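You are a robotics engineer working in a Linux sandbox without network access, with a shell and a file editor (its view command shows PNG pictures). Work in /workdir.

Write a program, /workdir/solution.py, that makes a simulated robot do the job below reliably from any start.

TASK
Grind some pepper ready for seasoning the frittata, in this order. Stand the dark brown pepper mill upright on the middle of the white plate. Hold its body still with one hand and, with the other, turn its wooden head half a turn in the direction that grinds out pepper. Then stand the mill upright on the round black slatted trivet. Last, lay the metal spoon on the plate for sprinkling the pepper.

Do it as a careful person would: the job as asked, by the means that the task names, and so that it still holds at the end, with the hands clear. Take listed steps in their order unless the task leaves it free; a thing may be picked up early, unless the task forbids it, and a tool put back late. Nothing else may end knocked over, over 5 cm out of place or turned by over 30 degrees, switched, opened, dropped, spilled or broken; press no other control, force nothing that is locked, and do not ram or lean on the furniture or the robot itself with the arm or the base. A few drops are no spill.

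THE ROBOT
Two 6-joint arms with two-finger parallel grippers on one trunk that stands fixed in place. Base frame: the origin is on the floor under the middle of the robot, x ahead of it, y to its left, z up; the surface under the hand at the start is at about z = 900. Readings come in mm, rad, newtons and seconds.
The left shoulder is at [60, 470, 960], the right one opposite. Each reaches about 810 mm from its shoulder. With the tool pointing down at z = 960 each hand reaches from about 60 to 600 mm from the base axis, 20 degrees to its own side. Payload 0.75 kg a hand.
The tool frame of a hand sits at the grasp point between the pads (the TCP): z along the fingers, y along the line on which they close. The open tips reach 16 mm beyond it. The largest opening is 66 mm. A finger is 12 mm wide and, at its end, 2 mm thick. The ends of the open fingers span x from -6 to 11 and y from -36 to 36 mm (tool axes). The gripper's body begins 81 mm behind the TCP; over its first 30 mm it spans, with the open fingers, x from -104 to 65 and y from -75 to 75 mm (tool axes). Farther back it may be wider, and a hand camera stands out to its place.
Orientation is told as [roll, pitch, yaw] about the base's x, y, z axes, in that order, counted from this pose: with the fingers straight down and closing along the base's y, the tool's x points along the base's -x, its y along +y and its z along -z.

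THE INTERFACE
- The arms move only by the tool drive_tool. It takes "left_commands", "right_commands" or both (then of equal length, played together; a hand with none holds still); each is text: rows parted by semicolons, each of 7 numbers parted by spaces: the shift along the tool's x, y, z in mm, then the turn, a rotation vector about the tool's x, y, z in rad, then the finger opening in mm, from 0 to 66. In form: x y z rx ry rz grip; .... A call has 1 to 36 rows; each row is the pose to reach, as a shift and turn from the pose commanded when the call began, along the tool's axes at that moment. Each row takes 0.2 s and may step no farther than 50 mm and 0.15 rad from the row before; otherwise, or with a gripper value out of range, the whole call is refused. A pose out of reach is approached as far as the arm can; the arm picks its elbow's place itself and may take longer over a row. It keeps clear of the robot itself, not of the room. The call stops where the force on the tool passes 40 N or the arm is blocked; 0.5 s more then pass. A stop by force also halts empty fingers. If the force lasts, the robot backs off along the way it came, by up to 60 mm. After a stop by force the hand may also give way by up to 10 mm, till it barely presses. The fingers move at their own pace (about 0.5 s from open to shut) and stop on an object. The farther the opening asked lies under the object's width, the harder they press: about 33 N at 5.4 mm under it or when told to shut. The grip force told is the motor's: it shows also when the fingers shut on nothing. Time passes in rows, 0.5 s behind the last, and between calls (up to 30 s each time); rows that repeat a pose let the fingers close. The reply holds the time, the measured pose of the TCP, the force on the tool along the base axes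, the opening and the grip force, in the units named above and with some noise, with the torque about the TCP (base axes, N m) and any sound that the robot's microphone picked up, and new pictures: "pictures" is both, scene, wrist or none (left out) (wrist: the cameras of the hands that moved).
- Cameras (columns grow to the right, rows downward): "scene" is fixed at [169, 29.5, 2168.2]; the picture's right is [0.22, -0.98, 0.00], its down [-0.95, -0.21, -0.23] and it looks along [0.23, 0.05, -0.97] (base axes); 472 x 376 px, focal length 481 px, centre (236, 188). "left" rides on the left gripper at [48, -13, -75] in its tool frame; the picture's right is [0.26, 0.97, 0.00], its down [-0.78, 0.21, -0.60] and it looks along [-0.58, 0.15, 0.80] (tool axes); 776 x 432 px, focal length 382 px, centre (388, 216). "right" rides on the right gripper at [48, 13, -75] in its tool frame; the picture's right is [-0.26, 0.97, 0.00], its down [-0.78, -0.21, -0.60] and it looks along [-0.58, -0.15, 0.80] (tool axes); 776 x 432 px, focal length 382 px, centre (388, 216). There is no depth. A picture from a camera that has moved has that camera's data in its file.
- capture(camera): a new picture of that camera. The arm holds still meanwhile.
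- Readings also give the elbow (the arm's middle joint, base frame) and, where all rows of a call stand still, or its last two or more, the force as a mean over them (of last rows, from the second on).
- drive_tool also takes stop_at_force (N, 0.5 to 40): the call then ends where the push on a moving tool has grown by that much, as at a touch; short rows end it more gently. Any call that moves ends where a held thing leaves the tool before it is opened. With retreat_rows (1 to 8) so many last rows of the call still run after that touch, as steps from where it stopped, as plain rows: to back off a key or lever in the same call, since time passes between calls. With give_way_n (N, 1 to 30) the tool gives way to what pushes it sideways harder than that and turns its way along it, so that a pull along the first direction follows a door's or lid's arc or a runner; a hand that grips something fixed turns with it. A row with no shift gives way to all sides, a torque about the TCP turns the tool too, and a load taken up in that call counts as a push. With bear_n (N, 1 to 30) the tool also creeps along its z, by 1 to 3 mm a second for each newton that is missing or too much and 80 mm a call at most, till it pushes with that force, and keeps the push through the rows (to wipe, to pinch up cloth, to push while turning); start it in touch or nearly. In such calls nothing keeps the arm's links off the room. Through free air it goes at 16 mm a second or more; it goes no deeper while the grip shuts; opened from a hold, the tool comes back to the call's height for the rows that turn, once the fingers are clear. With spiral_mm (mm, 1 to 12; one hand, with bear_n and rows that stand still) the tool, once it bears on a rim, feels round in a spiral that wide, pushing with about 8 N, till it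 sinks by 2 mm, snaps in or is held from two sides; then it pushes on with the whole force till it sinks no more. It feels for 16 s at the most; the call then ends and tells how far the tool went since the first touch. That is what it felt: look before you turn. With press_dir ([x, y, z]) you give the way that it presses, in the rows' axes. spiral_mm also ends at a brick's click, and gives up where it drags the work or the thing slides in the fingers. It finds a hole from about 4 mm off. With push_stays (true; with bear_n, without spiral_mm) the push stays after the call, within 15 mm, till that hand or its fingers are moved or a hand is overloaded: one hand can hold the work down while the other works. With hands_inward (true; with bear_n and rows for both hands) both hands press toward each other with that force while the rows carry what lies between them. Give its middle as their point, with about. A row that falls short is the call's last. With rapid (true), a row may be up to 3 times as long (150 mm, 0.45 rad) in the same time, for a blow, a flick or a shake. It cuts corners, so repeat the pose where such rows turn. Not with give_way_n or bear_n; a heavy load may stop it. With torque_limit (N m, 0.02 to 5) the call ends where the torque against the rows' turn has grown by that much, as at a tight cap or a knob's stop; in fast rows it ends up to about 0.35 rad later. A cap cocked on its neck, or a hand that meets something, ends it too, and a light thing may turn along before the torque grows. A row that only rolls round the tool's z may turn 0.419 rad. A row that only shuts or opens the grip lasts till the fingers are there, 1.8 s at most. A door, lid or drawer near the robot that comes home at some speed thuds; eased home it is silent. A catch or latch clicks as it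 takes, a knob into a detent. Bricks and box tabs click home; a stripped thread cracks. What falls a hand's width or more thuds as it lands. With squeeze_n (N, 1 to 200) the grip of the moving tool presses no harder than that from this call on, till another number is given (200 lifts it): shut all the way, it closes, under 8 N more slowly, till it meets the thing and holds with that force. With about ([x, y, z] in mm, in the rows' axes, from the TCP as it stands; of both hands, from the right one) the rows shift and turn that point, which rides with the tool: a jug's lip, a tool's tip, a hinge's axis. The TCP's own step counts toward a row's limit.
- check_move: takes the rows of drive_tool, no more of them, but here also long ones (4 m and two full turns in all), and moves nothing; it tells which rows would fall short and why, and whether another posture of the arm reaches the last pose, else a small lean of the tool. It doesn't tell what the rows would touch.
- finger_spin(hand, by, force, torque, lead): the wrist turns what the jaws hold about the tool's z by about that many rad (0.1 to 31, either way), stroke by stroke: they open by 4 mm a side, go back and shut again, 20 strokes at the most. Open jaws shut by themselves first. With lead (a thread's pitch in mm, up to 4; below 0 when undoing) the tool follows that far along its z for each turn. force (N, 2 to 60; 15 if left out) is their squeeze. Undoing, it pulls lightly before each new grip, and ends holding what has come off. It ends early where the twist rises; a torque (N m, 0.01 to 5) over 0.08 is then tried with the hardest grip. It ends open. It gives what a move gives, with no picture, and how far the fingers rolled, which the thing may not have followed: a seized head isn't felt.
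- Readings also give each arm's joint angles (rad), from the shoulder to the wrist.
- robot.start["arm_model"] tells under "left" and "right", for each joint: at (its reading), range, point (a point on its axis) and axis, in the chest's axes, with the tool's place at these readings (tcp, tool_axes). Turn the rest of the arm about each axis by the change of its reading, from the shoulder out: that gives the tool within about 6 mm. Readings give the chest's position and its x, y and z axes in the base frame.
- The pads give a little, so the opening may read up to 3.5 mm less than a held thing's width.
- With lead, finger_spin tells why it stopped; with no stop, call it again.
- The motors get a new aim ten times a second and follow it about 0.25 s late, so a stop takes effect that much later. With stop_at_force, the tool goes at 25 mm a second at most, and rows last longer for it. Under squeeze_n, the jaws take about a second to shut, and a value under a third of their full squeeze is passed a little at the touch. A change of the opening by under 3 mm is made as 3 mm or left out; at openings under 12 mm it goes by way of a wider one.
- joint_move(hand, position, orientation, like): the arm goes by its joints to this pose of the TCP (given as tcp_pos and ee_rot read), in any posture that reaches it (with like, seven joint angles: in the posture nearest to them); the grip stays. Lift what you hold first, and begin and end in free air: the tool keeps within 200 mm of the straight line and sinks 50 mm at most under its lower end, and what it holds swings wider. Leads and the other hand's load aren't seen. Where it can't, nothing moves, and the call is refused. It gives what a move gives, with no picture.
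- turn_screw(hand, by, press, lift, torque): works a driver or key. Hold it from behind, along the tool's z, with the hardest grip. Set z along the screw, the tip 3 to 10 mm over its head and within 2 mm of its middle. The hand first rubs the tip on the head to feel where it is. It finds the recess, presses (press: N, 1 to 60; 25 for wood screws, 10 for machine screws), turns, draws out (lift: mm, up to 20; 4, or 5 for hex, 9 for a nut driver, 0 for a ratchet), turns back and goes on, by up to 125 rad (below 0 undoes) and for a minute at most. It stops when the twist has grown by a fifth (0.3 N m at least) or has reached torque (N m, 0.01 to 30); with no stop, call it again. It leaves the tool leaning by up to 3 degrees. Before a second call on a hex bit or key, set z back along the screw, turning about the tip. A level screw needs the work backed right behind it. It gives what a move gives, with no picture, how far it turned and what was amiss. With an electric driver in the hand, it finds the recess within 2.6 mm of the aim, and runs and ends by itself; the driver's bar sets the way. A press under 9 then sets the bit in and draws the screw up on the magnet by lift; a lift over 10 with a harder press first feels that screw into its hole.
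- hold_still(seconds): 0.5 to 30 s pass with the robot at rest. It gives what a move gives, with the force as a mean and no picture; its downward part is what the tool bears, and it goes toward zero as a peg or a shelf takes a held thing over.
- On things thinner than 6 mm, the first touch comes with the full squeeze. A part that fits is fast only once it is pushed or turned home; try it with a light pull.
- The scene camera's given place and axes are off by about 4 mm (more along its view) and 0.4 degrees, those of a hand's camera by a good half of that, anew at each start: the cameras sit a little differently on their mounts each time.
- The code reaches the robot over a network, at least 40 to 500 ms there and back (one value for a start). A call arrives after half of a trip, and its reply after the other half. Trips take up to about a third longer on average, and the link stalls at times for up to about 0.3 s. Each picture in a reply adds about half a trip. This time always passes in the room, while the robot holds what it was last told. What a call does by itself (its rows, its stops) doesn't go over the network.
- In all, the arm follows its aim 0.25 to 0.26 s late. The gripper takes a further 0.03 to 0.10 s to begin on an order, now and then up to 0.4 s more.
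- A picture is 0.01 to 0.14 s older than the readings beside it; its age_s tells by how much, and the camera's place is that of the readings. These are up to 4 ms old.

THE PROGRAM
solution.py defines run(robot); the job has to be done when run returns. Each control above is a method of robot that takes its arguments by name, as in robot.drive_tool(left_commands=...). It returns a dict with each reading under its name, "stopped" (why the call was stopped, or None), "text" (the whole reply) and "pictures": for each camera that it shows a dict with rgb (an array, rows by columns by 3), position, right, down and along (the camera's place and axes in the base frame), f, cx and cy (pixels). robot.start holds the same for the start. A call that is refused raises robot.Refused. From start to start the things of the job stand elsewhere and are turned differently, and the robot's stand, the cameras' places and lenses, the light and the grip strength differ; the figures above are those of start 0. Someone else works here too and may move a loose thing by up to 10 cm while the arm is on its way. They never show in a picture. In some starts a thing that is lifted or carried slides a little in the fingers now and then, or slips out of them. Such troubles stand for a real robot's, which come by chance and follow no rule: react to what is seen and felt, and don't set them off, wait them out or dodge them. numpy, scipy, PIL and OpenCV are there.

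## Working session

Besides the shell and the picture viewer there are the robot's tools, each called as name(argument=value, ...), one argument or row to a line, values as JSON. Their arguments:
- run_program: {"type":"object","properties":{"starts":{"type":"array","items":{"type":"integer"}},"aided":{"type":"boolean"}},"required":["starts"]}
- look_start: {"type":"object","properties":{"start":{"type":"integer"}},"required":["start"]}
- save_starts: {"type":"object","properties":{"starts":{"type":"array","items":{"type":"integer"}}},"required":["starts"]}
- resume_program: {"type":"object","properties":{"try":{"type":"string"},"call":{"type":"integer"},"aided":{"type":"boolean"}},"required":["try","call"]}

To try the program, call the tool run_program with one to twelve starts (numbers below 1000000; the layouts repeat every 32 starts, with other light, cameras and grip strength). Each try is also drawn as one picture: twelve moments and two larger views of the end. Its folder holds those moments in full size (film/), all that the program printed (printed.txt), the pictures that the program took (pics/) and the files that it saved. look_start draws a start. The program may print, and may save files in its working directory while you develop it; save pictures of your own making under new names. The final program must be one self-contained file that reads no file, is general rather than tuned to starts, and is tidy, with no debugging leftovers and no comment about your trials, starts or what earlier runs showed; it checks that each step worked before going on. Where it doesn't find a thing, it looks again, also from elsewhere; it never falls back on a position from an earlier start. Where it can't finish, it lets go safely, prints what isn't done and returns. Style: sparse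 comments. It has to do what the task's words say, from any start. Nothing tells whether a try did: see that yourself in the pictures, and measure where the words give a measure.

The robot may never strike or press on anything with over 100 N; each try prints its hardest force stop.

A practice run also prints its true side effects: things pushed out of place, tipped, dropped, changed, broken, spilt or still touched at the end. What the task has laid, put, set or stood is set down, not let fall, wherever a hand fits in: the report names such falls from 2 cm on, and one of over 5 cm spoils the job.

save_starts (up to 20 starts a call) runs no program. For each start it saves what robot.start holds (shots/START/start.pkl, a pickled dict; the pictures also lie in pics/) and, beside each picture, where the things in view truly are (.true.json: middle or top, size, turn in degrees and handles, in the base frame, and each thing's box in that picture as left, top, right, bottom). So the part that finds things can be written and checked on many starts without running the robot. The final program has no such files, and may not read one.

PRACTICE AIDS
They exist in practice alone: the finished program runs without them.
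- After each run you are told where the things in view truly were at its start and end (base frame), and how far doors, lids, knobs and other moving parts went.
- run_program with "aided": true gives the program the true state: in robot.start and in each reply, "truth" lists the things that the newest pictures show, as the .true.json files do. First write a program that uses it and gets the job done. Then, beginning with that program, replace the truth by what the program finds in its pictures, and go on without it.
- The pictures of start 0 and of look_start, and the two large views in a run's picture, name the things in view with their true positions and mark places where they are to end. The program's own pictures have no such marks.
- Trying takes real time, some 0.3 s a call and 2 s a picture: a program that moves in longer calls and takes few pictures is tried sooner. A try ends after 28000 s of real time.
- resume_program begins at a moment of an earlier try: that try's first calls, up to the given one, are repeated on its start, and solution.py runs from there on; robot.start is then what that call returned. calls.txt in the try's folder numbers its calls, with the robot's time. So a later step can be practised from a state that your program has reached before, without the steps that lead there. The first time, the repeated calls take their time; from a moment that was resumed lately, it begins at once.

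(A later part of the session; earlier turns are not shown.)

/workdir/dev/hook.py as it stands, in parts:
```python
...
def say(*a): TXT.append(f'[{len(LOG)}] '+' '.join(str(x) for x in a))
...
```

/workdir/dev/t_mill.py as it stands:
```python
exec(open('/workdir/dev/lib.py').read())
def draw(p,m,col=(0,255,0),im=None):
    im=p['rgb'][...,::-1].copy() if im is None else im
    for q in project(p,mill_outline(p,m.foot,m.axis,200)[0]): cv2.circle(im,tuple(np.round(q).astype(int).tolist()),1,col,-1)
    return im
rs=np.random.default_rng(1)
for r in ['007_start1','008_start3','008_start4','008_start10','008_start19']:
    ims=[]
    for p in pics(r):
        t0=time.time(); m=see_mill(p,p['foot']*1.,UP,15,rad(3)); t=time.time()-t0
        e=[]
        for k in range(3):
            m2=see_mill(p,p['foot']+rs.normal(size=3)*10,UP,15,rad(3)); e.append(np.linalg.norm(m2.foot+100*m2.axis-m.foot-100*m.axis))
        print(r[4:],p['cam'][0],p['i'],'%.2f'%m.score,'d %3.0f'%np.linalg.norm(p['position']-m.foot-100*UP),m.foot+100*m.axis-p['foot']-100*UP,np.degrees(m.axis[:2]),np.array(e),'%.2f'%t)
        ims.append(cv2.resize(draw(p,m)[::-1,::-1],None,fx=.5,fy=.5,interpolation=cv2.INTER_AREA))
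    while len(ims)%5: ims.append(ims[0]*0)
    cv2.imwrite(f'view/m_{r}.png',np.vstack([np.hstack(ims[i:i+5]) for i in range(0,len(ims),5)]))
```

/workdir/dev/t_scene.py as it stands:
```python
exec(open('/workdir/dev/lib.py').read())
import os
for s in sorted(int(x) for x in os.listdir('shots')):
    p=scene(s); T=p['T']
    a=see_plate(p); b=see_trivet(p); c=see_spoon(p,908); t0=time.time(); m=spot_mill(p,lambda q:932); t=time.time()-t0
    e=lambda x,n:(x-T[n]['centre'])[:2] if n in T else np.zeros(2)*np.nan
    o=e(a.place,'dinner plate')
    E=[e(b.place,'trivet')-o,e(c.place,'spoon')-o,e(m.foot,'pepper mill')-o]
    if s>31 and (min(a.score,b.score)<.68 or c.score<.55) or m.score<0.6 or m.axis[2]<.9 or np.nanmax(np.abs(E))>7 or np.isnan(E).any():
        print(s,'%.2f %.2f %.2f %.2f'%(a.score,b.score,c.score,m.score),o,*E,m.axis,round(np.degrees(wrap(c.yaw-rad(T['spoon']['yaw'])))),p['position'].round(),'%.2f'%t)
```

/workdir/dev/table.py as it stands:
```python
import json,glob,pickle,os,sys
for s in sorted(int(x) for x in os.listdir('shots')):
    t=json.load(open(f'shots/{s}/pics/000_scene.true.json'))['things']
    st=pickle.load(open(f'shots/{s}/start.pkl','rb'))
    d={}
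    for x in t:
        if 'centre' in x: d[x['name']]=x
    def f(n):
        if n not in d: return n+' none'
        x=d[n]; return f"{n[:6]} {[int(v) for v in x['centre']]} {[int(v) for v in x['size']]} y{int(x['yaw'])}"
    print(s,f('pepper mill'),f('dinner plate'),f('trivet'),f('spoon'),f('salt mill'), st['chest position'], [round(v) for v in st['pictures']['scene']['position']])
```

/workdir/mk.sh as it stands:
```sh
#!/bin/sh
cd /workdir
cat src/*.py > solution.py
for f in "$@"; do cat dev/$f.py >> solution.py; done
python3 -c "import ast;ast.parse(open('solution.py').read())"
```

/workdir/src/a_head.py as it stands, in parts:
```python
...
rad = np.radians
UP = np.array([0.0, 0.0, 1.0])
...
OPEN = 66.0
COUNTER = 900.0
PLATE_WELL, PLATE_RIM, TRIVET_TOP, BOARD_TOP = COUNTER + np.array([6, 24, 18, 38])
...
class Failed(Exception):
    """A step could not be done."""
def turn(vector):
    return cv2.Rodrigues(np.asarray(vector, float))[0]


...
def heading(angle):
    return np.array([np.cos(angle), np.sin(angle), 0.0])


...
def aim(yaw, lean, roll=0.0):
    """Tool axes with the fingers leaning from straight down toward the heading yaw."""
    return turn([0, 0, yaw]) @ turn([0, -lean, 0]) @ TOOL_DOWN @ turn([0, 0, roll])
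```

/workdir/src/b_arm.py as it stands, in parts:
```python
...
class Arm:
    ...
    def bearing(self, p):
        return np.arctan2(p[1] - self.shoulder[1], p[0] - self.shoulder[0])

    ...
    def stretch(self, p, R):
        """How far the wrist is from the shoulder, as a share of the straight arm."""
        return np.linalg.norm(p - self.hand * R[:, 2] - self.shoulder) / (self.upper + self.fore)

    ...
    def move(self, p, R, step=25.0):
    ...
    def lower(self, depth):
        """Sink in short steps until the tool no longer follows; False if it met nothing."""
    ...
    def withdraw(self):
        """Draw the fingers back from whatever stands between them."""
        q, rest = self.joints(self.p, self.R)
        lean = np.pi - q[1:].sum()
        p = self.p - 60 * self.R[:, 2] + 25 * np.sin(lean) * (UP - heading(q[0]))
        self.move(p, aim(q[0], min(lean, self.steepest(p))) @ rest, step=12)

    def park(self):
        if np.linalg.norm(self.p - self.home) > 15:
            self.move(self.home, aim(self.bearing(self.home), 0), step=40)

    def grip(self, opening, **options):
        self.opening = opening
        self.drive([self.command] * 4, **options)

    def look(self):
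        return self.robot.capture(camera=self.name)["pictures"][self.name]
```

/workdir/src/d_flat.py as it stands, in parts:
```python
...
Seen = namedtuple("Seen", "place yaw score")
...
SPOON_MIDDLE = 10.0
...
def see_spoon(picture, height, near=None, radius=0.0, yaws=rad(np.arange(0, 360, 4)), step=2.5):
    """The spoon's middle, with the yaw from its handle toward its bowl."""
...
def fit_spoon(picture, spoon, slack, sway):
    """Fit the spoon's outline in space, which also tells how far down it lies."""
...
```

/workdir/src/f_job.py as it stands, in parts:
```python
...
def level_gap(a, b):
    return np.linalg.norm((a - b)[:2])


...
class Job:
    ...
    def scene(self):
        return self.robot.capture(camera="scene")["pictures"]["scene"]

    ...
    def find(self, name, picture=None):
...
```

```bash
cd /workdir; (time python3 dev/t_scene.py) 2>&1 | tail -30; python3 dev/t_mill.py | awk '{print $4}' | sort -n | tr '\n' ' '; python3 dev/table.py | head -40
```

```text
3 0.82 0.73 0.63 0.73 [ -4.9 -15.1] [nan nan] [ 1.8 -2.9] [ 2.9 -1.6] [0. 0. 1.] -1 [ 322.  118. 2178.] 0.42
21 0.85 0.76 0.56 0.81 [6.4 8.1] [ 0.6 -0.8] [-8.3 -5.4] [ 3.4 -1.1] [-0. -0.  1.] -2 [ 107.   59. 2121.] 0.45
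35 0.83 0.79 0.61 0.64 [-6.4 -5.9] [nan nan] [ 4.3 -3.7] [ 0.4 -1.5] [0. 0. 1.] -5 [ 515.  298. 2128.] 0.44
39 0.90 0.77 0.73 0.53 [1.9 3.7] [ 1.6 -2.7] [0.2 0.5] [ 0.9 -1.2] [-0.  0.  1.] 0 [ 237.   28. 2192.] 0.39
40 0.94 0.69 0.59 0.55 [11.  12.2] [-2.1 -3.5] [1.9 2.9] [-0.6 -3.6] [-0. -0.  1.] -2 [ 410.  405. 2106.] 0.46
48 0.88 0.65 0.78 0.76 [4.5 2. ] [-0.7 -1. ] [-2.8 -0.2] [1.7 0.3] [-0.  0.  1.] 2 [ 285.   95. 2226.] 0.38
60 0.92 0.80 0.49 0.72 [15.1  3.8] [ 0.9 -0.7] [0.8 2.2] [-0.1  1.8] [-0. -0.  1.] 1 [ 420. -214. 2103.] 0.39
62 0.82 0.79 0.46 0.72 [-4.9 -0. ] [-0.   0.9] [5.6 5.1] [ 2.7 -1.6] [-0.  0.  1.] 1 [ 303.  244. 2111.] 0.40
67 0.90 0.72 0.56 0.70 [-1.2  0.4] [nan nan] [2.4 0.2] [ 0.5 -1. ] [0. 0. 1.] -1 [ 398.  175. 2170.] 0.42
99 0.85 0.71 0.59 0.82 [ -6.4 -11.5] [nan nan] [ 0.1 -0.2] [3.3 0.2] [-0.  0.  1.] 3 [  51. -129. 2126.] 0.44

real	1m29.144s
user	2m0.724s
sys	0m2.356s
0.54 0.56 0.61 0.61 0.61 0.62 0.62 0.63 0.63 0.63 0.63 0.63 0.64 0.64 0.64 0.64 0.64 0.65 0.65 0.66 0.66 0.67 0.68 0.68 0.69 0.69 0.69 0.70 0.70 0.70 0.70 0.70 0.70 0.71 0.71 0.71 0.72 0.72 0.72 0.72 0.72 0.73 0.74 0.74 0.74 0.74 0.74 0.74 0.75 0.75 0.75 0.76 0.76 0.76 0.76 0.76 0.76 0.76 0.76 0.76 0.77 0.77 0.77 0.77 0.77 0.77 0.77 0.78 0.78 0.79 0.79 0.79 0.79 0.80 0.80 0.80 0.81 0.81 0.81 0.81 0.82 0.82 0.82 0.82 0.83 0.83 0.83 0.83 0.83 0.83 0.84 0.84 0.84 0.84 0.84 0.84 0.84 0.84 0.84 0.84 0.85 0.85 0.85 0.86 0.86 0.87 0.87 0.87 0.88 0.88 0 pepper [592, 68, 1001] [57, 57, 126] y-90 dinner [356, 43, 912] [270, 266, 25] y77 trivet [425, 410, 909] [180, 180, 18] y134 spoon [346, -273, 909] [189, 39, 18] y67 salt m [630, -510, 963] [57, 57, 126] y-90 [0.0, 0.0, 960.1] [169, 30, 2168]
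1 pepper [592, 68, 1001] [57, 57, 126] y-90 dinner [357, 102, 912] [270, 266, 25] y2 trivet [365, 407, 909] [180, 180, 18] y40 spoon [418, -222, 909] [189, 39, 18] y-92 salt m [630, -510, 963] [57, 57, 126] y-90 [-0.1, -0.0, 960.0] [80, 116, 2147]
2 pepper [592, 118, 1001] [57, 57, 126] y-90 dinner [340, 167, 912] [270, 266, 25] y86 trivet [422, 450, 909] [180, 180, 18] y-87 spoon [305, -208, 909] [189, 39, 18] y-126 salt m [630, -460, 963] [57, 57, 126] y-90 [0.0, 0.0, 960.1] [257, -5, 2190]
3 pepper [592, -132, 1001] [57, 57, 126] y-90 dinner [358, -212, 912] [270, 266, 25] y90 trivet none spoon [362, -430, 909] [189, 39, 18] y-19 salt mill none [-0.2, 0.0, 960.0] [322, 118, 2178]
4 pepper [592, 168, 1001] [57, 57, 126] y-90 dinner [385, 150, 912] [270, 266, 25] y-90 trivet [423, 491, 909] [180, 180, 18] y17 spoon [326, -164, 909] [189, 39, 18] y-150 salt m [630, -410, 963] [57, 57, 126] y-90 [0.2, 0.1, 959.9] [56, -177, 2139]
5 pepper [592, 68, 1001] [57, 57, 126] y-90 dinner [371, 34, 912] [270, 266, 25] y-8 trivet [380, 341, 909] [180, 180, 18] y-129 spoon [399, -264, 909] [189, 39, 18] y130 salt m [630, -510, 963] [57, 57, 126] y-90 [0.3, -0.0, 959.9] [125, -138, 2103]
6 pepper [592, 118, 1001] [57, 57, 126] y-90 dinner [379, 140, 912] [270, 266, 25] y93 trivet [446, 451, 909] [180, 180, 18] y11 spoon [367, -144, 909] [189, 39, 18] y-135 salt m [630, -460, 963] [57, 57, 126] y-90 [0.1, -0.1, 960.3] [-16, -41, 2117]
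7 pepper [592, 118, 1001] [57, 57, 126] y-90 dinner [385, 100, 912] [270, 266, 25] y-90 trivet [352, 426, 909] [180, 180, 18] y-112 spoon [416, -216, 909] [189, 39, 18] y-36 salt m [630, -460, 963] [57, 57, 126] y-90 [0.1, -0.1, 960.0] [466, -288, 2148]
8 pepper [592, -132, 1001] [57, 57, 126] y-90 dinner [385, -150, 912] [270, 266, 25] y-90 trivet [312, 154, 909] [180, 180, 18] y97 spoon [403, -425, 909] [189, 39, 18] y-10 salt mill none [0.0, -0.2, 960.0] [544, 348, 2110]
9 pepper [592, 168, 1001] [57, 57, 126] y-90 dinner [385, 150, 912] [270, 266, 25] y-90 trivet [303, 401, 909] [180, 180, 18] y5 spoon [417, -182, 909] [189, 39, 18] y149 salt m [630, -410, 963] [57, 57, 126] y-90 [-0.2, 0.2, 960.0] [473, -219, 2152]
10 pepper [592, 68, 1001] [57, 57, 126] y-90 dinner [385, 50, 912] [270, 266, 25] y-90 trivet [341, 319, 909] [180, 180, 18] y0 spoon [374, -217, 909] [189, 39, 18] y-136 salt m [630, -510, 963] [57, 57, 126] y-90 [0.1, -0.1, 960.0] [14, 153, 2029]
11 pepper [592, 68, 1001] [57, 57, 126] y-90 dinner [334, 48, 912] [270, 266, 25] y-4 trivet [447, 356, 909] [180, 180, 18] y160 spoon [317, -258, 909] [189, 39, 18] y20 salt m [630, -510, 963] [57, 57, 126] y-90 [-0.1, 0.3, 959.9] [291, -109, 2139]
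12 pepper [592, 68, 1001] [57, 57, 126] y-90 dinner [385, 50, 912] [270, 266, 25] y-90 trivet [450, 316, 909] [180, 180, 18] y-7 spoon [414, -207, 909] [189, 39, 18] y-49 salt m [630, -510, 963] [57, 57, 126] y-90 [0.2, -0.1, 960.0] [554, -282, 2051]
13 pepper [592, 68, 1001] [57, 57, 126] y-90 dinner [385, 50, 912] [270, 266, 25] y-90 trivet [390, 360, 909] [180, 180, 18] y158 spoon [424, -243, 909] [189, 39, 18] y-176 salt m [630, -510, 963] [57, 57, 126] y-90 [0.0, -0.1, 959.9] [277, -26, 2149]
14 pepper [592, -132, 1001] [57, 57, 126] y-90 dinner [385, -150, 912] [270, 266, 25] y-90 trivet [438, 176, 909] [180, 180, 18] y103 spoon [309, -380, 909] [189, 39, 18] y47 salt mill none [-0.1, -0.1, 959.9] [168, -32, 2146]
15 pepper [592, 68, 1001] [57, 57, 126] y-90 dinner [385, 50, 912] [270, 266, 25] y-90 trivet [347, 335, 909] [180, 180, 18] y161 spoon [364, -176, 909] [189, 39, 18] y20 salt m [630, -510, 963] [57, 57, 126] y-90 [0.0, -0.1, 960.0] [297, -349, 2068]
16 pepper [592, 168, 1001] [57, 57, 126] y-90 dinner [385, 150, 912] [270, 266, 25] y-90 trivet [384, 519, 909] [180, 180, 18] y-175 spoon [369, -114, 909] [189, 39, 18] y-174 salt m [630, -410, 963] [57, 57, 126] y-90 [0.0, 0.3, 960.0] [518, -239, 2179]
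17 pepper [592, 168, 1001] [57, 57, 126] y-90 dinner [385, 150, 912] [270, 266, 25] y-90 trivet [447, 395, 909] [180, 180, 18] y-92 spoon [338, -160, 909] [189, 39, 18] y44 salt m [630, -410, 963] [57, 57, 126] y-90 [0.1, 0.0, 960.2] [347, 384, 2087]
18 pepper [592, 168, 1001] [57, 57, 126] y-90 dinner [366, 132, 912] [270, 266, 25] y-94 trivet [319, 438, 909] [180, 180, 18] y-83 spoon [366, -132, 909] [189, 39, 18] y71 salt m [630, -410, 963] [57, 57, 126] y-90 [0.0, 0.0, 959.9] [385, -182, 2180]
19 pepper [592, -132, 1001] [57, 57, 126] y-90 dinner [385, -150, 912] [270, 266, 25] y-90 trivet [363, 224, 909] [180, 180, 18] y-174 spoon [386, -437, 909] [189, 39, 18] y46 salt mill none [-0.0, 0.1, 960.1] [187, 111, 2181]
20 pepper [592, 68, 1001] [57, 57, 126] y-90 dinner [385, 50, 912] [270, 266, 25] y-90 trivet [337, 365, 909] [180, 180, 18] y-144 spoon [328, -198, 909] [189, 39, 18] y13 salt m [630, -510, 963] [57, 57, 126] y-90 [0.1, 0.0, 959.9] [-1, 47, 2104]
21 pepper [592, 68, 1001] [57, 57, 126] y-90 dinner [385, 50, 912] [270, 266, 25] y-90 trivet [384, 380, 909] [180, 180, 18] y82 spoon [441, -247, 909] [189, 39, 18] y50 salt m [630, -510, 963] [57, 57, 126] y-90 [-0.0, 0.1, 960.0] [107, 59, 2121]
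22 pepper [592, 68, 1001] [57, 57, 126] y-90 dinner [385, 50, 912] [270, 266, 25] y-90 trivet [315, 338, 909] [180, 180, 18] y101 spoon [411, -210, 909] [189, 39, 18] y-137 salt m [630, -510, 963] [57, 57, 126] y-90 [-0.1, 0.1, 959.9] [117, -2, 2108]
23 pepper [592, 68, 1001] [57, 57, 126] y-90 dinner [385, 50, 912] [270, 266, 25] y-90 trivet [323, 330, 909] [180, 180, 18] y-2 spoon [451, -272, 909] [189, 39, 18] y-107 salt m [630, -510, 963] [57, 57, 126] y-90 [-0.0, 0.0, 959.9] [585, -268, 2048]
24 pepper [592, 68, 1001] [57, 57, 126] y-90 dinner [385, 50, 912] [270, 266, 25] y-90 trivet [417, 355, 909] [180, 180, 18] y-62 spoon [405, -295, 909] [189, 39, 18] y-103 salt m [630, -510, 963] [57, 57, 126] y-90 [-0.0, -0.1, 960.0] [306, -45, 2146]
25 pepper [592, 118, 1001] [57, 57, 126] y-90 dinner [370, 85, 912] [270, 266, 25] y94 trivet [424, 429, 909] [180, 180, 18] y-96 spoon [418, -220, 909] [189, 39, 18] y68 salt m [630, -460, 963] [57, 57, 126] y-90 [0.1, -0.0, 960.0] [437, -212, 2161]
26 pepper [592, 68, 1001] [57, 57, 126] y-90 dinner [385, 50, 912] [270, 266, 25] y-90 trivet [459, 362, 909] [180, 180, 18] y-87 spoon [371, -248, 909] [189, 39, 18] y-160 salt m [630, -510, 963] [57, 57, 126] y-90 [-0.1, -0.0, 960.1] [491, -299, 2085]
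27 pepper [592, 68, 1001] [57, 57, 126] y-90 dinner [363, 39, 912] [270, 266, 25] y-5 trivet [348, 391, 909] [180, 180, 18] y51 spoon [388, -230, 909] [189, 39, 18] y-73 salt m [630, -510, 963] [57, 57, 126] y-90 [-0.1, 0.0, 959.9] [257, 48, 2181]
28 pepper [592, 68, 1001] [57, 57, 126] y-90 dinner [385, 50, 912] [270, 266, 25] y-90 trivet [365, 342, 909] [180, 180, 18] y96 spoon [305, -239, 909] [189, 39, 18] y-145 salt m [630, -510, 963] [57, 57, 126] y-90 [0.1, -0.0, 960.0] [149, -171, 2087]
29 pepper [592, 68, 1001] [57, 57, 126] y-90 dinner [385, 50, 912] [270, 266, 25] y-90 trivet [333, 311, 909] [180, 180, 18] y5 spoon [361, -241, 909] [189, 39, 18] y-115 salt m [630, -510, 963] [57, 57, 126] y-90 [0.0, 0.1, 960.0] [207, 34, 2096]
30 pepper [592, 68, 1001] [57, 57, 126] y-90 dinner [356, 40, 912] [270, 266, 25] y-178 trivet [395, 358, 909] [180, 180, 18] y78 spoon [297, -220, 909] [189, 39, 18] y-145 salt m [630, -510, 963] [57, 57, 126] y-90 [-0.0, 0.1, 960.1] [222, 241, 2103]
31 pepper [592, 168, 1001] [57, 57, 126] y-90 dinner [385, 150, 912] [270, 266, 25] y-90 trivet [345, 413, 909] [180, 180, 18] y165 spoon [439, -106, 909] [189, 39, 18] y-80 salt m [630, -410, 963] [57, 57, 126] y-90 [-0.0, -0.0, 960.0] [608, -307, 2109]
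32 pepper [592, 68, 1001] [57, 57, 126] y-90 dinner [356, 43, 912] [270, 266, 25] y77 trivet [425, 410, 909] [180, 180, 18] y134 spoon [346, -273, 909] [189, 39, 18] y67 salt m [630, -510, 963] [57, 57, 126] y-90 [0.1, -0.1, 960.0] [321, -96, 2180]
33 pepper [592, 68, 1001] [57, 57, 126] y-90 dinner [357, 102, 912] [270, 266, 25] y2 trivet [365, 407, 909] [180, 180, 18] y40 spoon [418, -222, 909] [189, 39, 18] y-92 salt m [630, -510, 963] [57, 57, 126] y-90 [0.1, 0.1, 959.9] [274, -205, 2166]
34 pepper [592, 118, 1001] [57, 57, 126] y-90 dinner [340, 167, 912] [270, 266, 25] y86 trivet [422, 450, 909] [180, 180, 18] y-87 spoon [305, -208, 909] [189, 39, 18] y-126 salt m [630, -460, 963] [57, 57, 126] y-90 [0.2, 0.1, 960.0] [184, -145, 2166]
35 pepper [592, -132, 1001] [57, 57, 126] y-90 dinner [358, -212, 912] [270, 266, 25] y90 trivet none spoon [362, -430, 909] [189, 39, 18] y-19 salt mill none [-0.1, 0.0, 960.0] [515, 298, 2128]
36 pepper [592, 168, 1001] [57, 57, 126] y-90 dinner [385, 150, 912] [270, 266, 25] y-90 trivet [423, 491, 909] [180, 180, 18] y17 spoon [326, -164, 909] [189, 39, 18] y-150 salt m [630, -410, 963] [57, 57, 126] y-90 [0.1, 0.1, 960.1] [4, -98, 2136]
37 pepper [592, 68, 1001] [57, 57, 126] y-90 dinner [371, 34, 912] [270, 266, 25] y-8 trivet [380, 341, 909] [180, 180, 18] y-129 spoon [399, -264, 909] [189, 39, 18] y130 salt m [630, -510, 963] [57, 57, 126] y-90 [0.1, 0.1, 960.2] [30, -25, 2082]
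38 pepper [592, 118, 1001] [57, 57, 126] y-90 dinner [379, 140, 912] [270, 266, 25] y93 trivet [446, 451, 909] [180, 180, 18] y11 spoon [367, -144, 909] [189, 39, 18] y-135 salt m [630, -460, 963] [57, 57, 126] y-90 [-0.0, 0.1, 959.9] [431, -167, 2179]
39 pepper [592, 118, 1001] [57, 57, 126] y-90 dinner [385, 100, 912] [270, 266, 25] y-90 trivet [352, 426, 909] [180, 180, 18] y-112 spoon [416, -216, 909] [189, 39, 18] y-36 salt m [630, -460, 963] [57, 57, 126] y-90 [-0.1, 0.0, 959.9] [237, 28, 2192]Exception ignored on flushing sys.stdout:
BrokenPipeError: [Errno 32] Broken pipe
```

View /workdir/start0/pics/000_scene.png

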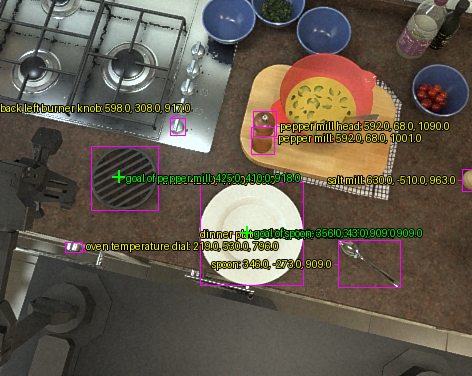

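```bash
cd /workdir && cat > dev/x_spoon2.py <<'EOF'
def sight_spoon(arm, guess, slack):
    picture = arm.look()
    if slack > 8:
        guess = see_spoon(picture, guess.place[2], guess.place, 45, guess.yaw + rad(np.arange(-12, 13, 2)), 1.5)
    spoon = fit_spoon(picture, guess, slack, rad(2.5))
    say('fit_spoon', '%.2f'%spoon.score, spoon.place, 'd', spoon.place-guess.place, '%.1f'%np.degrees(spoon.yaw))
    return spoon
VAR={0:(2,8),1:(2,14),2:(2,5),4:(-15,8),5:(12,8),6:(2,200),7:(-15,14),9:(12,14)}
POS={0:(346,-273),1:(418,-222),2:(305,-208),4:(326,-164),5:(399,-264),6:(367,-144),7:(416,-216),9:(417,-182)}
def _run(robot):
    c=[t for t in robot.start['truth'] if t['name']=='spoon'][0]['centre']
    U,SQ=VAR[min(POS,key=lambda k:level_gap(np.array(POS[k]),np.array(c[:2])))]
    say('variant',U,SQ)
    job=Job(robot); arm=job.right
    picture = job.scene()
    plate = job.find("plate", picture).place
    spoon = job.find("spoon", picture)
    goal = plate - 10*heading(arm.bearing(plate))
    lean = rad(10)
    while lean < rad(42) and arm.stretch(goal + 10 * UP, aim(arm.bearing(plate), lean)) > 0.97:
        lean += rad(1)
    flip = np.pi * (np.cos(spoon.yaw - arm.bearing(spoon.place)) < 0)
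    seen = Seen(np.r_[spoon.place[:2], COUNTER+SPOON_MIDDLE], spoon.yaw, 0)
    for back, above, tilt, slack in ((95, 120, rad(10), 10), (100 if flip else 40, 55, lean, 6)):
        yaw = seen.yaw + flip
        arm.move(seen.place - back * heading(yaw) + above * UP, aim(yaw, tilt))
        seen = sight_spoon(arm, seen, slack)
    yaw = seen.yaw + flip
    R=aim(yaw,lean)
    handle = seen.place + U * heading(seen.yaw) + 2*UP - 7*R[:,2]
    arm.opening = 32.0
    arm.move(handle + 20*UP, R, step=10)
    sight_spoon(arm, seen, 3)
    if not arm.lower(45):
        raise Failed("the fingers did not reach the spoon")
    say('touch above planned', arm.p[2]-handle[2])
    arm.move(arm.p+3*UP, arm.R)
    sight_spoon(arm, seen, 3)
    arm.grip(0, squeeze_n=SQ)
    arm.grip(0)
    held=sight_spoon(arm, seen, 3)
    rested, R0 = arm.p, arm.R
    arm.move(arm.p + 50 * UP, arm.R, step=10)
    sight_spoon(arm, Seen(held.place+arm.p-rested,held.yaw,0), 3)
    yaw = arm.bearing(plate)
    swing = turn([0,0,yaw-arm.bearing(spoon.place)])
    R1=aim(yaw,lean)
    over = goal + swing@(seen.place-spoon.place) + R1@R.T@(rested-seen.place)
    over[2]=rested[2]+50
    arm.move(over, R1, step=18)
    arm.look(); job.scene()
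    arm.move(over - 25 * UP, R1, step=10)
    arm.lower(45)
    arm.look()
    arm.grip(30)
    arm.withdraw()
    arm.look()
    arm.opening = OPEN
    arm.park()
    see_spoon(job.scene(), PLATE_WELL+10, plate, 100)
EOF
./mk.sh hook x_spoon2
```

```text
(no output)
```

run_program(
  starts=[0,1,2,4,5,6,7,9],
  aided=true,
)

```text
start 0: the program ran to its end; ended at 69 s after 44 calls; force stops 0; side effects: none; picture: runs/013_start0/film.png
truly, at the start (base frame, mm): pepper mill middle [592.0, 68.0, 1001.0], turned -90.0 degrees; dinner plate middle [356.0, 43.0, 912.0], turned 77.0 degrees; pepper mill head middle [592.0, 68.0, 1090.0], turned to 0.0 degrees (shut 0.0, open 360.0); trivet top [425.0, 410.0, 918.0], turned 134.0 degrees; spoon middle [346.0, -273.0, 909.0], turned 67.0 degrees; trivet middle [425.0, 410.0, 909.0], turned 134.0 degrees; salt mill head middle [630.0, -510.0, 1052.0], turned to 0.0 degrees (shut 0.0, open 360.0); oven temperature dial middle [219.0, 530.0, 796.0], turned to 0.0 degrees (shut 0.0, open 260.0); salt mill middle [630.0, -510.0, 963.0], turned -90.0 degrees; back left burner knob middle [598.0, 308.0, 917.0], turned to 0.0 degrees (shut 0.0, open 180.0)
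truly, at the end (base frame, mm): pepper mill middle [592.0, 68.0, 1001.0], turned -90.0 degrees; dinner plate middle [356.0, 43.0, 912.0], turned 77.0 degrees; pepper mill head middle [592.0, 68.0, 1090.0], turned to 0.0 degrees (shut 0.0, open 360.0); trivet top [425.0, 410.0, 918.0], turned 134.0 degrees; spoon middle [351.0, 32.0, 921.0], turned 65.0 degrees; trivet middle [425.0, 410.0, 909.0], turned 134.0 degrees; salt mill head middle [630.0, -510.0, 1052.0], turned to 0.0 degrees (shut 0.0, open 360.0); oven temperature dial middle [219.0, 530.0, 796.0], turned to 0.0 degrees (shut 0.0, open 260.0); salt mill middle [630.0, -510.0, 963.0], turned -90.0 degrees; back left burner knob middle [598.0, 308.0, 917.0], turned to 0.0 degrees (shut 0.0, open 180.0)
truly, parts that move: pepper mill head turns from 0 (shut) to 360 (open) degrees: 0 at the start, 0 to 0 on the way, 0 at the end; salt mill head turns from 0 (shut) to 360 (open) degrees: 0 at the start, 0 to 0 on the way, 0 at the end; oven temperature dial turns from 0 (shut) to 260 (open) degrees: 0 at the start, 0 to 0 on the way, 0 at the end; back left burner knob turns from 0 (shut) to 180 (open) degrees: 0 at the start, 0 to 0 on the way, 0 at the end; top drawer unit drawer slides from 0 (shut) to 475 (open) mm: 0 at the start, 0 to 0 on the way, 0 at the end; pepper mill nut turns from 0 (shut) to 180 (open) degrees: 0 at the start, 0 to 0 on the way, 0 at the end; second drawer unit drawer slides from 0 (shut) to 475 (open) mm: 0 at the start, 0 to 0 on the way, 0 at the end

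start 1: the program ran to its end; ended at 48 s after 31 calls; force stops 1, the hardest at 40 N; side effects: dessert spoon is still touched; picture: runs/013_start1/film.png
truly, at the start (base frame, mm): pepper mill middle [592.0, 68.0, 1001.0], turned -90.0 degrees; dinner plate middle [357.0, 102.0, 912.0], turned 2.0 degrees; pepper mill head middle [592.0, 68.0, 1090.0], turned to 0.0 degrees (shut 0.0, open 360.0); trivet top [365.0, 407.0, 918.0], turned 40.0 degrees; spoon middle [418.0, -222.0, 909.0], turned -92.0 degrees; trivet middle [365.0, 407.0, 909.0], turned 40.0 degrees; salt mill head middle [630.0, -510.0, 1052.0], turned to 0.0 degrees (shut 0.0, open 360.0); oven temperature dial middle [219.0, 530.0, 796.0], turned to 0.0 degrees (shut 0.0, open 260.0); salt mill middle [630.0, -510.0, 963.0], turned -90.0 degrees; back left burner knob middle [598.0, 308.0, 917.0], turned to 0.0 degrees (shut 0.0, open 180.0)
truly, at the end (base frame, mm): pepper mill middle [592.0, 68.0, 1001.0], turned -90.0 degrees; dinner plate middle [357.0, 102.0, 912.0], turned 2.0 degrees; pepper mill head middle [592.0, 68.0, 1090.0], turned to 0.0 degrees (shut 0.0, open 360.0); trivet top [365.0, 407.0, 918.0], turned 40.0 degrees; spoon middle [349.0, 102.0, 933.0], turned -116.0 degrees; top drawer unit drawer middle [459.0, 100.0, 769.0], slid to 0.0 (shut 0.0, open 475.0); trivet middle [365.0, 407.0, 909.0], turned 40.0 degrees; pepper mill nut middle [592.0, 68.0, 1122.0], turned to 0.0 degrees (shut 0.0, open 180.0); back left burner knob middle [598.0, 308.0, 917.0], turned to 0.0 degrees (shut 0.0, open 180.0); courgette slice middle [658.0, -15.0, 984.0], turned 151.0 degrees; second drawer unit drawer middle [459.0, 100.0, 628.0], slid to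 0.0 (shut 0.0, open 475.0); courgette slice middle [678.0, -49.0, 984.0], turned 138.0 degrees; courgette slice middle [664.0, -83.0, 984.0], turned 156.0 degrees; courgette slice middle [702.0, -7.0, 984.0], turned -57.0 degrees; front left burner knob middle [658.0, 308.0, 917.0], turned to 0.0 degrees (shut 0.0, open 180.0); oven temperature dial middle [219.0, 530.0, 796.0], turned to 0.0 degrees (shut 0.0, open 260.0)
truly, parts that move: pepper mill head turns from 0 (shut) to 360 (open) degrees: 0 at the start, 0 to 0 on the way, 0 at the end; salt mill head turns from 0 (shut) to 360 (open) degrees: 0 at the start, 0 to 0 on the way, 0 at the end; oven temperature dial turns from 0 (shut) to 260 (open) degrees: 0 at the start, 0 to 0 on the way, 0 at the end; back left burner knob turns from 0 (shut) to 180 (open) degrees: 0 at the start, 0 to 0 on the way, 0 at the end; top drawer unit drawer slides from 0 (shut) to 475 (open) mm: 0 at the start, 0 to 0 on the way, 0 at the end; pepper mill nut turns from 0 (shut) to 180 (open) degrees: 0 at the start, 0 to 0 on the way, 0 at the end; second drawer unit drawer slides from 0 (shut) to 475 (open) mm: 0 at the start, 0 to 0 on the way, 0 at the end; front left burner knob turns from 0 (shut) to 180 (open) degrees: 0 at the start, 0 to 0 on the way, 0 at the end
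cent call last):
  File "solution.py", line 892, in run
    try: _run(robot)
         ~~~~^^^^^^^
  File "solution.py", line 948, in _run
    arm.move(over - 25 * UP, R1, step=10)
    ~~~~~~~~^^^^^^^^^^^^^^^^^^^^^^^^^^^^^
  File "solution.py", line 875, in g
    r=f(*a,**k); t=fmt(r,*a,**k)
  File "solution.py", line 190, in move
    raise Failed(f"the {self.name} arm stopped: {self.stopped}")
<run_path>.Failed: the right arm stopped: stopped in row 5 (right hand): the force on the tool passed its limit at 40 N (the readings are from after the stop); the commanded pose is now the measured one

start 2: the program ran to its end; ended at 36 s after 29 calls; force stops 1, the hardest at 40 N; side effects: dessert spoon is still touched; dessert spoon does not stay where it was left; picture: runs/013_start2/film.png
truly, at the start (base frame, mm): pepper mill middle [592.0, 118.0, 1001.0], turned -90.0 degrees; dinner plate middle [340.0, 167.0, 912.0], turned 86.0 degrees; pepper mill head middle [592.0, 118.0, 1090.0], turned to 0.0 degrees (shut 0.0, open 360.0); trivet top [422.0, 450.0, 918.0], turned -87.0 degrees; spoon middle [305.0, -208.0, 909.0], turned -126.0 degrees; trivet middle [422.0, 450.0, 909.0], turned -87.0 degrees; salt mill head middle [630.0, -460.0, 1052.0], turned to 0.0 degrees (shut 0.0, open 360.0); salt mill middle [630.0, -460.0, 963.0], turned -90.0 degrees; oven temperature dial middle [219.0, 580.0, 796.0], turned to 0.0 degrees (shut 0.0, open 260.0); back left burner knob middle [598.0, 358.0, 917.0], turned to 0.0 degrees (shut 0.0, open 180.0); front left burner knob middle [658.0, 358.0, 917.0], turned to 0.0 degrees (shut 0.0, open 180.0)
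truly, at the end (base frame, mm): pepper mill middle [592.0, 118.0, 1001.0], turned -90.0 degrees; dinner plate middle [340.0, 167.0, 912.0], turned 86.0 degrees; pepper mill head middle [592.0, 118.0, 1090.0], turned to 0.0 degrees (shut 0.0, open 360.0); trivet top [422.0, 450.0, 918.0], turned -87.0 degrees; spoon middle [335.0, 157.0, 938.0], turned -111.0 degrees; top drawer unit drawer middle [459.0, 150.0, 769.0], slid to 0.0 (shut 0.0, open 475.0); trivet middle [422.0, 450.0, 909.0], turned -87.0 degrees; pepper mill nut middle [592.0, 118.0, 1122.0], turned to 0.0 degrees (shut 0.0, open 180.0); back left burner knob middle [598.0, 358.0, 917.0], turned to 0.0 degrees (shut 0.0, open 180.0); courgette slice middle [638.0, -3.0, 984.0], turned -23.0 degrees; courgette slice middle [658.0, 35.0, 984.0], turned 151.0 degrees; second drawer unit drawer middle [459.0, 150.0, 628.0], slid to 0.0 (shut 0.0, open 475.0); courgette slice middle [678.0, 1.0, 984.0], turned 138.0 degrees; front left burner knob middle [658.0, 358.0, 917.0], turned to 0.0 degrees (shut 0.0, open 180.0); courgette slice middle [664.0, -33.0, 984.0], turned 156.0 degrees; courgette slice middle [702.0, 43.0, 984.0], turned -57.0 degrees
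truly, parts that move: pepper mill head turns from 0 (shut) to 360 (open) degrees: 0 at the start, 0 to 0 on the way, 0 at the end; salt mill head turns from 0 (shut) to 360 (open) degrees: 0 at the start, 0 to 0 on the way, 0 at the end; oven temperature dial turns from 0 (shut) to 260 (open) degrees: 0 at the start, 0 to 0 on the way, 0 at the end; back left burner knob turns from 0 (shut) to 180 (open) degrees: 0 at the start, 0 to 0 on the way, 0 at the end; front left burner knob turns from 0 (shut) to 180 (open) degrees: 0 at the start, 0 to 0 on the way, 0 at the end; top drawer unit drawer slides from 0 (shut) to 475 (open) mm: 0 at the start, 0 to 0 on the way, 0 at the end; pepper mill nut turns from 0 (shut) to 180 (open) degrees: 0 at the start, 0 to 0 on the way, 0 at the end; second drawer unit drawer slides from 0 (shut) to 475 (open) mm: 0 at the start, 0 to 0 on the way, 0 at the end
cent call last):
  File "solution.py", line 892, in run
    try: _run(robot)
         ~~~~^^^^^^^
  File "solution.py", line 948, in _run
    arm.move(over - 25 * UP, R1, step=10)
    ~~~~~~~~^^^^^^^^^^^^^^^^^^^^^^^^^^^^^
  File "solution.py", line 875, in g
    r=f(*a,**k); t=fmt(r,*a,**k)
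  File "solution.py", line 190, in move
    raise Failed(f"the {self.name} arm stopped: {self.stopped}")
<run_path>.Failed: the right arm stopped: stopped in row 3 (right hand): the force on the tool passed its limit at 40 N (the readings are from after the stop); the commanded pose is now the measured one

start 4: the program ran to its end; ended at 68 s after 45 calls; force stops 0; side effects: none; picture: runs/013_start4/film.png
truly, at the start (base frame, mm): pepper mill middle [592.0, 168.0, 1001.0], turned -90.0 degrees; dinner plate middle [385.0, 150.0, 912.0], turned -90.0 degrees; pepper mill head middle [592.0, 168.0, 1090.0], turned to 0.0 degrees (shut 0.0, open 360.0); trivet top [423.0, 491.0, 918.0], turned 17.0 degrees; spoon middle [326.0, -164.0, 909.0], turned -150.0 degrees; trivet middle [423.0, 491.0, 909.0], turned 17.0 degrees; salt mill nut middle [630.0, -410.0, 1084.0], turned to 0.0 degrees (shut 0.0, open 180.0); salt mill head middle [630.0, -410.0, 1052.0], turned to 0.0 degrees (shut 0.0, open 360.0); back left burner knob middle [598.0, 408.0, 917.0], turned to 0.0 degrees (shut 0.0, open 180.0); salt mill middle [630.0, -410.0, 963.0], turned -90.0 degrees; oven temperature dial middle [219.0, 630.0, 796.0], turned to 0.0 degrees (shut 0.0, open 260.0); front left burner knob middle [658.0, 408.0, 917.0], turned to 0.0 degrees (shut 0.0, open 180.0)
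truly, at the end (base frame, mm): pepper mill middle [592.0, 168.0, 1001.0], turned -90.0 degrees; dinner plate middle [388.0, 149.0, 912.0], turned -90.0 degrees; pepper mill head middle [592.0, 168.0, 1090.0], turned to 0.0 degrees (shut 0.0, open 360.0); trivet top [423.0, 491.0, 918.0], turned 17.0 degrees; spoon middle [373.0, 130.0, 922.0], turned -96.0 degrees; trivet middle [423.0, 491.0, 909.0], turned 17.0 degrees; salt mill nut middle [630.0, -410.0, 1084.0], turned to 0.0 degrees (shut 0.0, open 180.0); salt mill head middle [630.0, -410.0, 1052.0], turned to 0.0 degrees (shut 0.0, open 360.0); back left burner knob middle [598.0, 408.0, 917.0], turned to 0.0 degrees (shut 0.0, open 180.0); salt mill middle [630.0, -410.0, 963.0], turned -90.0 degrees; oven temperature dial middle [219.0, 630.0, 796.0], turned to 0.0 degrees (shut 0.0, open 260.0); front left burner knob middle [658.0, 408.0, 917.0], turned to 0.0 degrees (shut 0.0, open 180.0)
truly, parts that move: pepper mill head turns from 0 (shut) to 360 (open) degrees: 0 at the start, 0 to 0 on the way, 0 at the end; salt mill nut turns from 0 (shut) to 180 (open) degrees: 0 at the start, 0 to 0 on the way, 0 at the end; salt mill head turns from 0 (shut) to 360 (open) degrees: 0 at the start, 0 to 0 on the way, 0 at the end; back left burner knob turns from 0 (shut) to 180 (open) degrees: 0 at the start, 0 to 0 on the way, 0 at the end; oven temperature dial turns from 0 (shut) to 260 (open) degrees: 0 at the start, 0 to 0 on the way, 0 at the end; front left burner knob turns from 0 (shut) to 180 (open) degrees: 0 at the start, 0 to 0 on the way, 0 at the end; pepper mill nut turns from 0 (shut) to 180 (open) degrees: 0 at the start, 0 to 0 on the way, 0 at the end; top drawer unit drawer slides from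 0 (shut) to 475 (open) mm: 0 at the start, 0 to 0 on the way, 0 at the end

start 5: the program ran to its end; ended at 67 s after 44 calls; force stops 0; side effects: none; picture: runs/013_start5/film.png
truly, at the start (base frame, mm): pepper mill middle [592.0, 68.0, 1001.0], turned -90.0 degrees; dinner plate middle [371.0, 34.0, 912.0], turned -8.0 degrees; pepper mill head middle [592.0, 68.0, 1090.0], turned to 0.0 degrees (shut 0.0, open 360.0); trivet top [380.0, 341.0, 918.0], turned -129.0 degrees; spoon middle [399.0, -264.0, 909.0], turned 130.0 degrees; trivet middle [380.0, 341.0, 909.0], turned -129.0 degrees; salt mill head middle [630.0, -510.0, 1052.0], turned to 0.0 degrees (shut 0.0, open 360.0); oven temperature dial middle [219.0, 530.0, 796.0], turned to 0.0 degrees (shut 0.0, open 260.0); salt mill middle [630.0, -510.0, 963.0], turned -90.0 degrees; back left burner knob middle [598.0, 308.0, 917.0], turned to 0.0 degrees (shut 0.0, open 180.0)
truly, at the end (base frame, mm): pepper mill middle [592.0, 68.0, 1001.0], turned -90.0 degrees; dinner plate middle [371.0, 34.0, 912.0], turned -8.0 degrees; pepper mill head middle [592.0, 68.0, 1090.0], turned to 0.0 degrees (shut 0.0, open 360.0); trivet top [380.0, 341.0, 918.0], turned -129.0 degrees; spoon middle [386.0, 33.0, 921.0], turned -121.0 degrees; trivet middle [380.0, 341.0, 909.0], turned -129.0 degrees; salt mill nut middle [630.0, -510.0, 1084.0], turned to 0.0 degrees (shut 0.0, open 180.0); salt mill head middle [630.0, -510.0, 1052.0], turned to 0.0 degrees (shut 0.0, open 360.0); oven temperature dial middle [219.0, 530.0, 796.0], turned to 0.0 degrees (shut 0.0, open 260.0); salt mill middle [630.0, -510.0, 963.0], turned -90.0 degrees; back left burner knob middle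 [598.0, 308.0, 917.0], turned to 0.0 degrees (shut 0.0, open 180.0)
truly, parts that move: pepper mill head turns from 0 (shut) to 360 (open) degrees: 0 at the start, 0 to 0 on the way, 0 at the end; salt mill head turns from 0 (shut) to 360 (open) degrees: 0 at the start, 0 to 0 on the way, 0 at the end; oven temperature dial turns from 0 (shut) to 260 (open) degrees: 0 at the start, 0 to 0 on the way, 0 at the end; back left burner knob turns from 0 (shut) to 180 (open) degrees: 0 at the start, 0 to 0 on the way, 0 at the end; pepper mill nut turns from 0 (shut) to 180 (open) degrees: 0 at the start, 0 to 0 on the way, 0 at the end; top drawer unit drawer slides from 0 (shut) to 475 (open) mm: 0 at the start, 0 to 0 on the way, 0 at the end; second drawer unit drawer slides from 0 (shut) to 475 (open) mm: 0 at the start, 0 to 0 on the way, 0 at the end; salt mill nut turns from 0 (shut) to 180 (open) degrees: 0 at the start, 0 to 0 on the way, 0 at the end

start 6: the program ran to its end; ended at 38 s after 30 calls; force stops 1, the hardest at 40 N; side effects: dessert spoon is still touched; picture: runs/013_start6/film.png
truly, at the start (base frame, mm): pepper mill middle [592.0, 118.0, 1001.0], turned -90.0 degrees; dinner plate middle [379.0, 140.0, 912.0], turned 93.0 degrees; pepper mill head middle [592.0, 118.0, 1090.0], turned to 0.0 degrees (shut 0.0, open 360.0); trivet top [446.0, 451.0, 918.0], turned 11.0 degrees; spoon middle [367.0, -144.0, 909.0], turned -135.0 degrees; trivet middle [446.0, 451.0, 909.0], turned 11.0 degrees; salt mill head middle [630.0, -460.0, 1052.0], turned to 0.0 degrees (shut 0.0, open 360.0); salt mill middle [630.0, -460.0, 963.0], turned -90.0 degrees; oven temperature dial middle [219.0, 580.0, 796.0],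 turned to 0.0 degrees (shut 0.0, open 260.0); back left burner knob middle [598.0, 358.0, 917.0], turned to 0.0 degrees (shut 0.0, open 180.0); front left burner knob middle [658.0, 358.0, 917.0], turned to 0.0 degrees (shut 0.0, open 180.0)
truly, at the end (base frame, mm): pepper mill middle [592.0, 118.0, 1001.0], turned -90.0 degrees; dinner plate middle [379.0, 140.0, 912.0], turned 93.0 degrees; pepper mill head middle [592.0, 118.0, 1090.0], turned to 0.0 degrees (shut 0.0, open 360.0); trivet top [446.0, 451.0, 918.0], turned 11.0 degrees; spoon middle [375.0, 139.0, 934.0], turned -119.0 degrees; top drawer unit drawer middle [459.0, 150.0, 769.0], slid to 0.0 (shut 0.0, open 475.0); trivet middle [446.0, 451.0, 909.0], turned 11.0 degrees; back left burner knob middle [598.0, 358.0, 917.0], turned to 0.0 degrees (shut 0.0, open 180.0); second drawer unit drawer middle [459.0, 150.0, 628.0], slid to 0.0 (shut 0.0, open 475.0); courgette slice middle [678.0, 1.0, 984.0], turned 138.0 degrees; courgette slice middle [664.0, -33.0, 984.0], turned 156.0 degrees; wooden chopping board middle [688.0, -20.0, 920.0], turned -91.0 degrees; front left burner knob middle [658.0, 358.0, 917.0], turned to 0.0 degrees (shut 0.0, open 180.0); red mixing bowl middle [702.0, -12.0, 1005.0], turned -55.0 degrees; courgette slice middle [716.0, 7.0, 984.0], turned -70.0 degrees; courgette slice middle [744.0, 37.0, 984.0], turned 17.0 degrees
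truly, parts that move: pepper mill head turns from 0 (shut) to 360 (open) degrees: 0 at the start, 0 to 0 on the way, 0 at the end; salt mill head turns from 0 (shut) to 360 (open) degrees: 0 at the start, 0 to 0 on the way, 0 at the end; oven temperature dial turns from 0 (shut) to 260 (open) degrees: 0 at the start, 0 to 0 on the way, 0 at the end; back left burner knob turns from 0 (shut) to 180 (open) degrees: 0 at the start, 0 to 0 on the way, 0 at the end; front left burner knob turns from 0 (shut) to 180 (open) degrees: 0 at the start, 0 to 0 on the way, 0 at the end; top drawer unit drawer slides from 0 (shut) to 475 (open) mm: 0 at the start, 0 to 0 on the way, 0 at the end; second drawer unit drawer slides from 0 (shut) to 475 (open) mm: 0 at the start, 0 to 0 on the way, 0 at the end
cent call last):
  File "solution.py", line 892, in run
    try: _run(robot)
         ~~~~^^^^^^^
  File "solution.py", line 948, in _run
    arm.move(over - 25 * UP, R1, step=10)
    ~~~~~~~~^^^^^^^^^^^^^^^^^^^^^^^^^^^^^
  File "solution.py", line 875, in g
    r=f(*a,**k); t=fmt(r,*a,**k)
  File "solution.py", line 190, in move
    raise Failed(f"the {self.name} arm stopped: {self.stopped}")
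<run_path>.Failed: the right arm stopped: stopped in row 5 (right hand): the force on the tool passed its limit at 40 N (the readings are from after the stop); the commanded pose is now the measured one

start 7: the program ran to its end; ended at 57 s after 38 calls; force stops 0; side effects: none; picture: runs/013_start7/film.png
truly, at the start (base frame, mm): pepper mill middle [592.0, 118.0, 1001.0], turned -90.0 degrees; dinner plate middle [385.0, 100.0, 912.0], turned -90.0 degrees; pepper mill head middle [592.0, 118.0, 1090.0], turned to 0.0 degrees (shut 0.0, open 360.0); trivet top [352.0, 426.0, 918.0], turned -112.0 degrees; spoon middle [416.0, -216.0, 909.0], turned -36.0 degrees; trivet middle [352.0, 426.0, 909.0], turned -112.0 degrees; salt mill head middle [630.0, -460.0, 1052.0], turned to 0.0 degrees (shut 0.0, open 360.0); salt mill middle [630.0, -460.0, 963.0], turned -90.0 degrees; back left burner knob middle [598.0, 358.0, 917.0], turned to 0.0 degrees (shut 0.0, open 180.0); front left burner knob middle [658.0, 358.0, 917.0], turned to 0.0 degrees (shut 0.0, open 180.0)
truly, at the end (base frame, mm): pepper mill middle [592.0, 118.0, 1001.0], turned -90.0 degrees; dinner plate middle [385.0, 100.0, 912.0], turned -90.0 degrees; pepper mill head middle [592.0, 118.0, 1090.0], turned to 0.0 degrees (shut 0.0, open 360.0); trivet top [352.0, 426.0, 918.0], turned -112.0 degrees; spoon middle [374.0, 89.0, 921.0], turned 63.0 degrees; trivet middle [352.0, 426.0, 909.0], turned -112.0 degrees; salt mill nut middle [630.0, -460.0, 1084.0], turned to 0.0 degrees (shut 0.0, open 180.0); salt mill head middle [630.0, -460.0, 1052.0], turned to 0.0 degrees (shut 0.0, open 360.0); salt mill middle [630.0, -460.0, 963.0], turned -90.0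 degrees; back left burner knob middle [598.0, 358.0, 917.0], turned to 0.0 degrees (shut 0.0, open 180.0); front left burner knob middle [658.0, 358.0, 917.0], turned to 0.0 degrees (shut 0.0, open 180.0)
truly, parts that move: pepper mill head turns from 0 (shut) to 360 (open) degrees: 0 at the start, 0 to 0 on the way, 0 at the end; salt mill head turns from 0 (shut) to 360 (open) degrees: 0 at the start, 0 to 0 on the way, 0 at the end; back left burner knob turns from 0 (shut) to 180 (open) degrees: 0 at the start, 0 to 0 on the way, 0 at the end; front left burner knob turns from 0 (shut) to 180 (open) degrees: 0 at the start, 0 to 0 on the way, 0 at the end; pepper mill nut turns from 0 (shut) to 180 (open) degrees: 0 at the start, 0 to 0 on the way, 0 at the end; salt mill nut turns from 0 (shut) to 180 (open) degrees: 0 at the start, 0 to 0 on the way, 0 at the end

start 9: the program ran to its end; ended at 36 s after 24 calls; force stops 0; side effects: none; picture: runs/013_start9/film.png
truly, at the start (base frame, mm): pepper mill middle [592.0, 168.0, 1001.0], turned -90.0 degrees; dinner plate middle [385.0, 150.0, 912.0], turned -90.0 degrees; pepper mill head middle [592.0, 168.0, 1090.0], turned to 0.0 degrees (shut 0.0, open 360.0); trivet top [303.0, 401.0, 918.0], turned 5.0 degrees; spoon middle [417.0, -182.0, 909.0], turned 149.0 degrees; trivet middle [303.0, 401.0, 909.0], turned 5.0 degrees; salt mill nut middle [630.0, -410.0, 1084.0], turned to 0.0 degrees (shut 0.0, open 180.0); salt mill head middle [630.0, -410.0, 1052.0], turned to 0.0 degrees (shut 0.0, open 360.0); back left burner knob middle [598.0, 408.0, 917.0], turned to 0.0 degrees (shut 0.0, open 180.0); salt mill middle [630.0, -410.0, 963.0], turned -90.0 degrees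; pepper mill nut middle [592.0, 168.0, 1122.0], turned to 0.0 degrees (shut 0.0, open 180.0); front left burner knob middle [658.0, 408.0, 917.0], turned to 0.0 degrees (shut 0.0, open 180.0)
truly, at the end (base frame, mm): pepper mill middle [592.0, 168.0, 1001.0], turned -90.0 degrees; dinner plate middle [385.0, 150.0, 912.0], turned -90.0 degrees; pepper mill head middle [592.0, 168.0, 1090.0], turned to 0.0 degrees (shut 0.0, open 360.0); trivet top [303.0, 401.0, 918.0], turned 5.0 degrees; spoon middle [424.0, -187.0, 909.0], turned 149.0 degrees; trivet middle [303.0, 401.0, 909.0], turned 5.0 degrees; table fork middle [679.0, -48.0, 1028.0], turned 63.0 degrees; salt mill middle [630.0, -410.0, 963.0], turned -90.0 degrees; courgette slice middle [638.0, 47.0, 984.0], turned -23.0 degrees; courgette slice middle [664.0, 17.0, 984.0], turned 156.0 degrees; salt mill head middle [630.0, -410.0, 1052.0], turned to 0.0 degrees (shut 0.0, open 360.0); checked tea towel middle [692.0, -29.0, 901.0], its own corners [[849.0, 122.0, 901.0], [810.0, -155.0, 901.0], [835.0, -131.0, 902.0], [853.0, 147.0, 904.0]], 50% lying open; salt mill nut middle [630.0, -410.0, 1084.0], turned to 0.0 degrees (shut 0.0, open 180.0); wooden chopping board middle [688.0, 30.0, 920.0], turned -91.0 degrees; courgette slice middle [678.0, 51.0, 984.0], turned 138.0 degrees; courgette slice middle [658.0, 85.0, 984.0], turned 151.0 degrees
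truly, parts that move: pepper mill head turns from 0 (shut) to 360 (open) degrees: 0 at the start, 0 to 0 on the way, 0 at the end; salt mill nut turns from 0 (shut) to 180 (open) degrees: 0 at the start, 0 to 0 on the way, 0 at the end; salt mill head turns from 0 (shut) to 360 (open) degrees: 0 at the start, 0 to 0 on the way, 0 at the end; back left burner knob turns from 0 (shut) to 180 (open) degrees: 0 at the start, 0 to 0 on the way, 0 at the end; pepper mill nut turns from 0 (shut) to 180 (open) degrees: 0 at the start, 0 to 0 on the way, 0 at the end; front left burner knob turns from 0 (shut) to 180 (open) degrees: 0 at the start, 0 to 0 on the way, 0 at the end
Traceback (most recent call last):
  File "solution.py", line 892, in run
    try: _run(robot)
         ~~~~^^^^^^^
  File "solution.py", line 939, in _run
    arm.move(arm.p + 50 * UP, arm.R, step=10)
    ~~~~~~~~^^^^^^^^^^^^^^^^^^^^^^^^^^^^^^^^^
  File "solution.py", line 875, in g
    r=f(*a,**k); t=fmt(r,*a,**k)
  File "solution.py", line 190, in move
    raise Failed(f"the {self.name} arm stopped: {self.stopped}")
<run_path>.Failed: the right arm stopped: stopped in row 6 (right hand): the held thing left the tool; the commanded pose is now the measured one
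```

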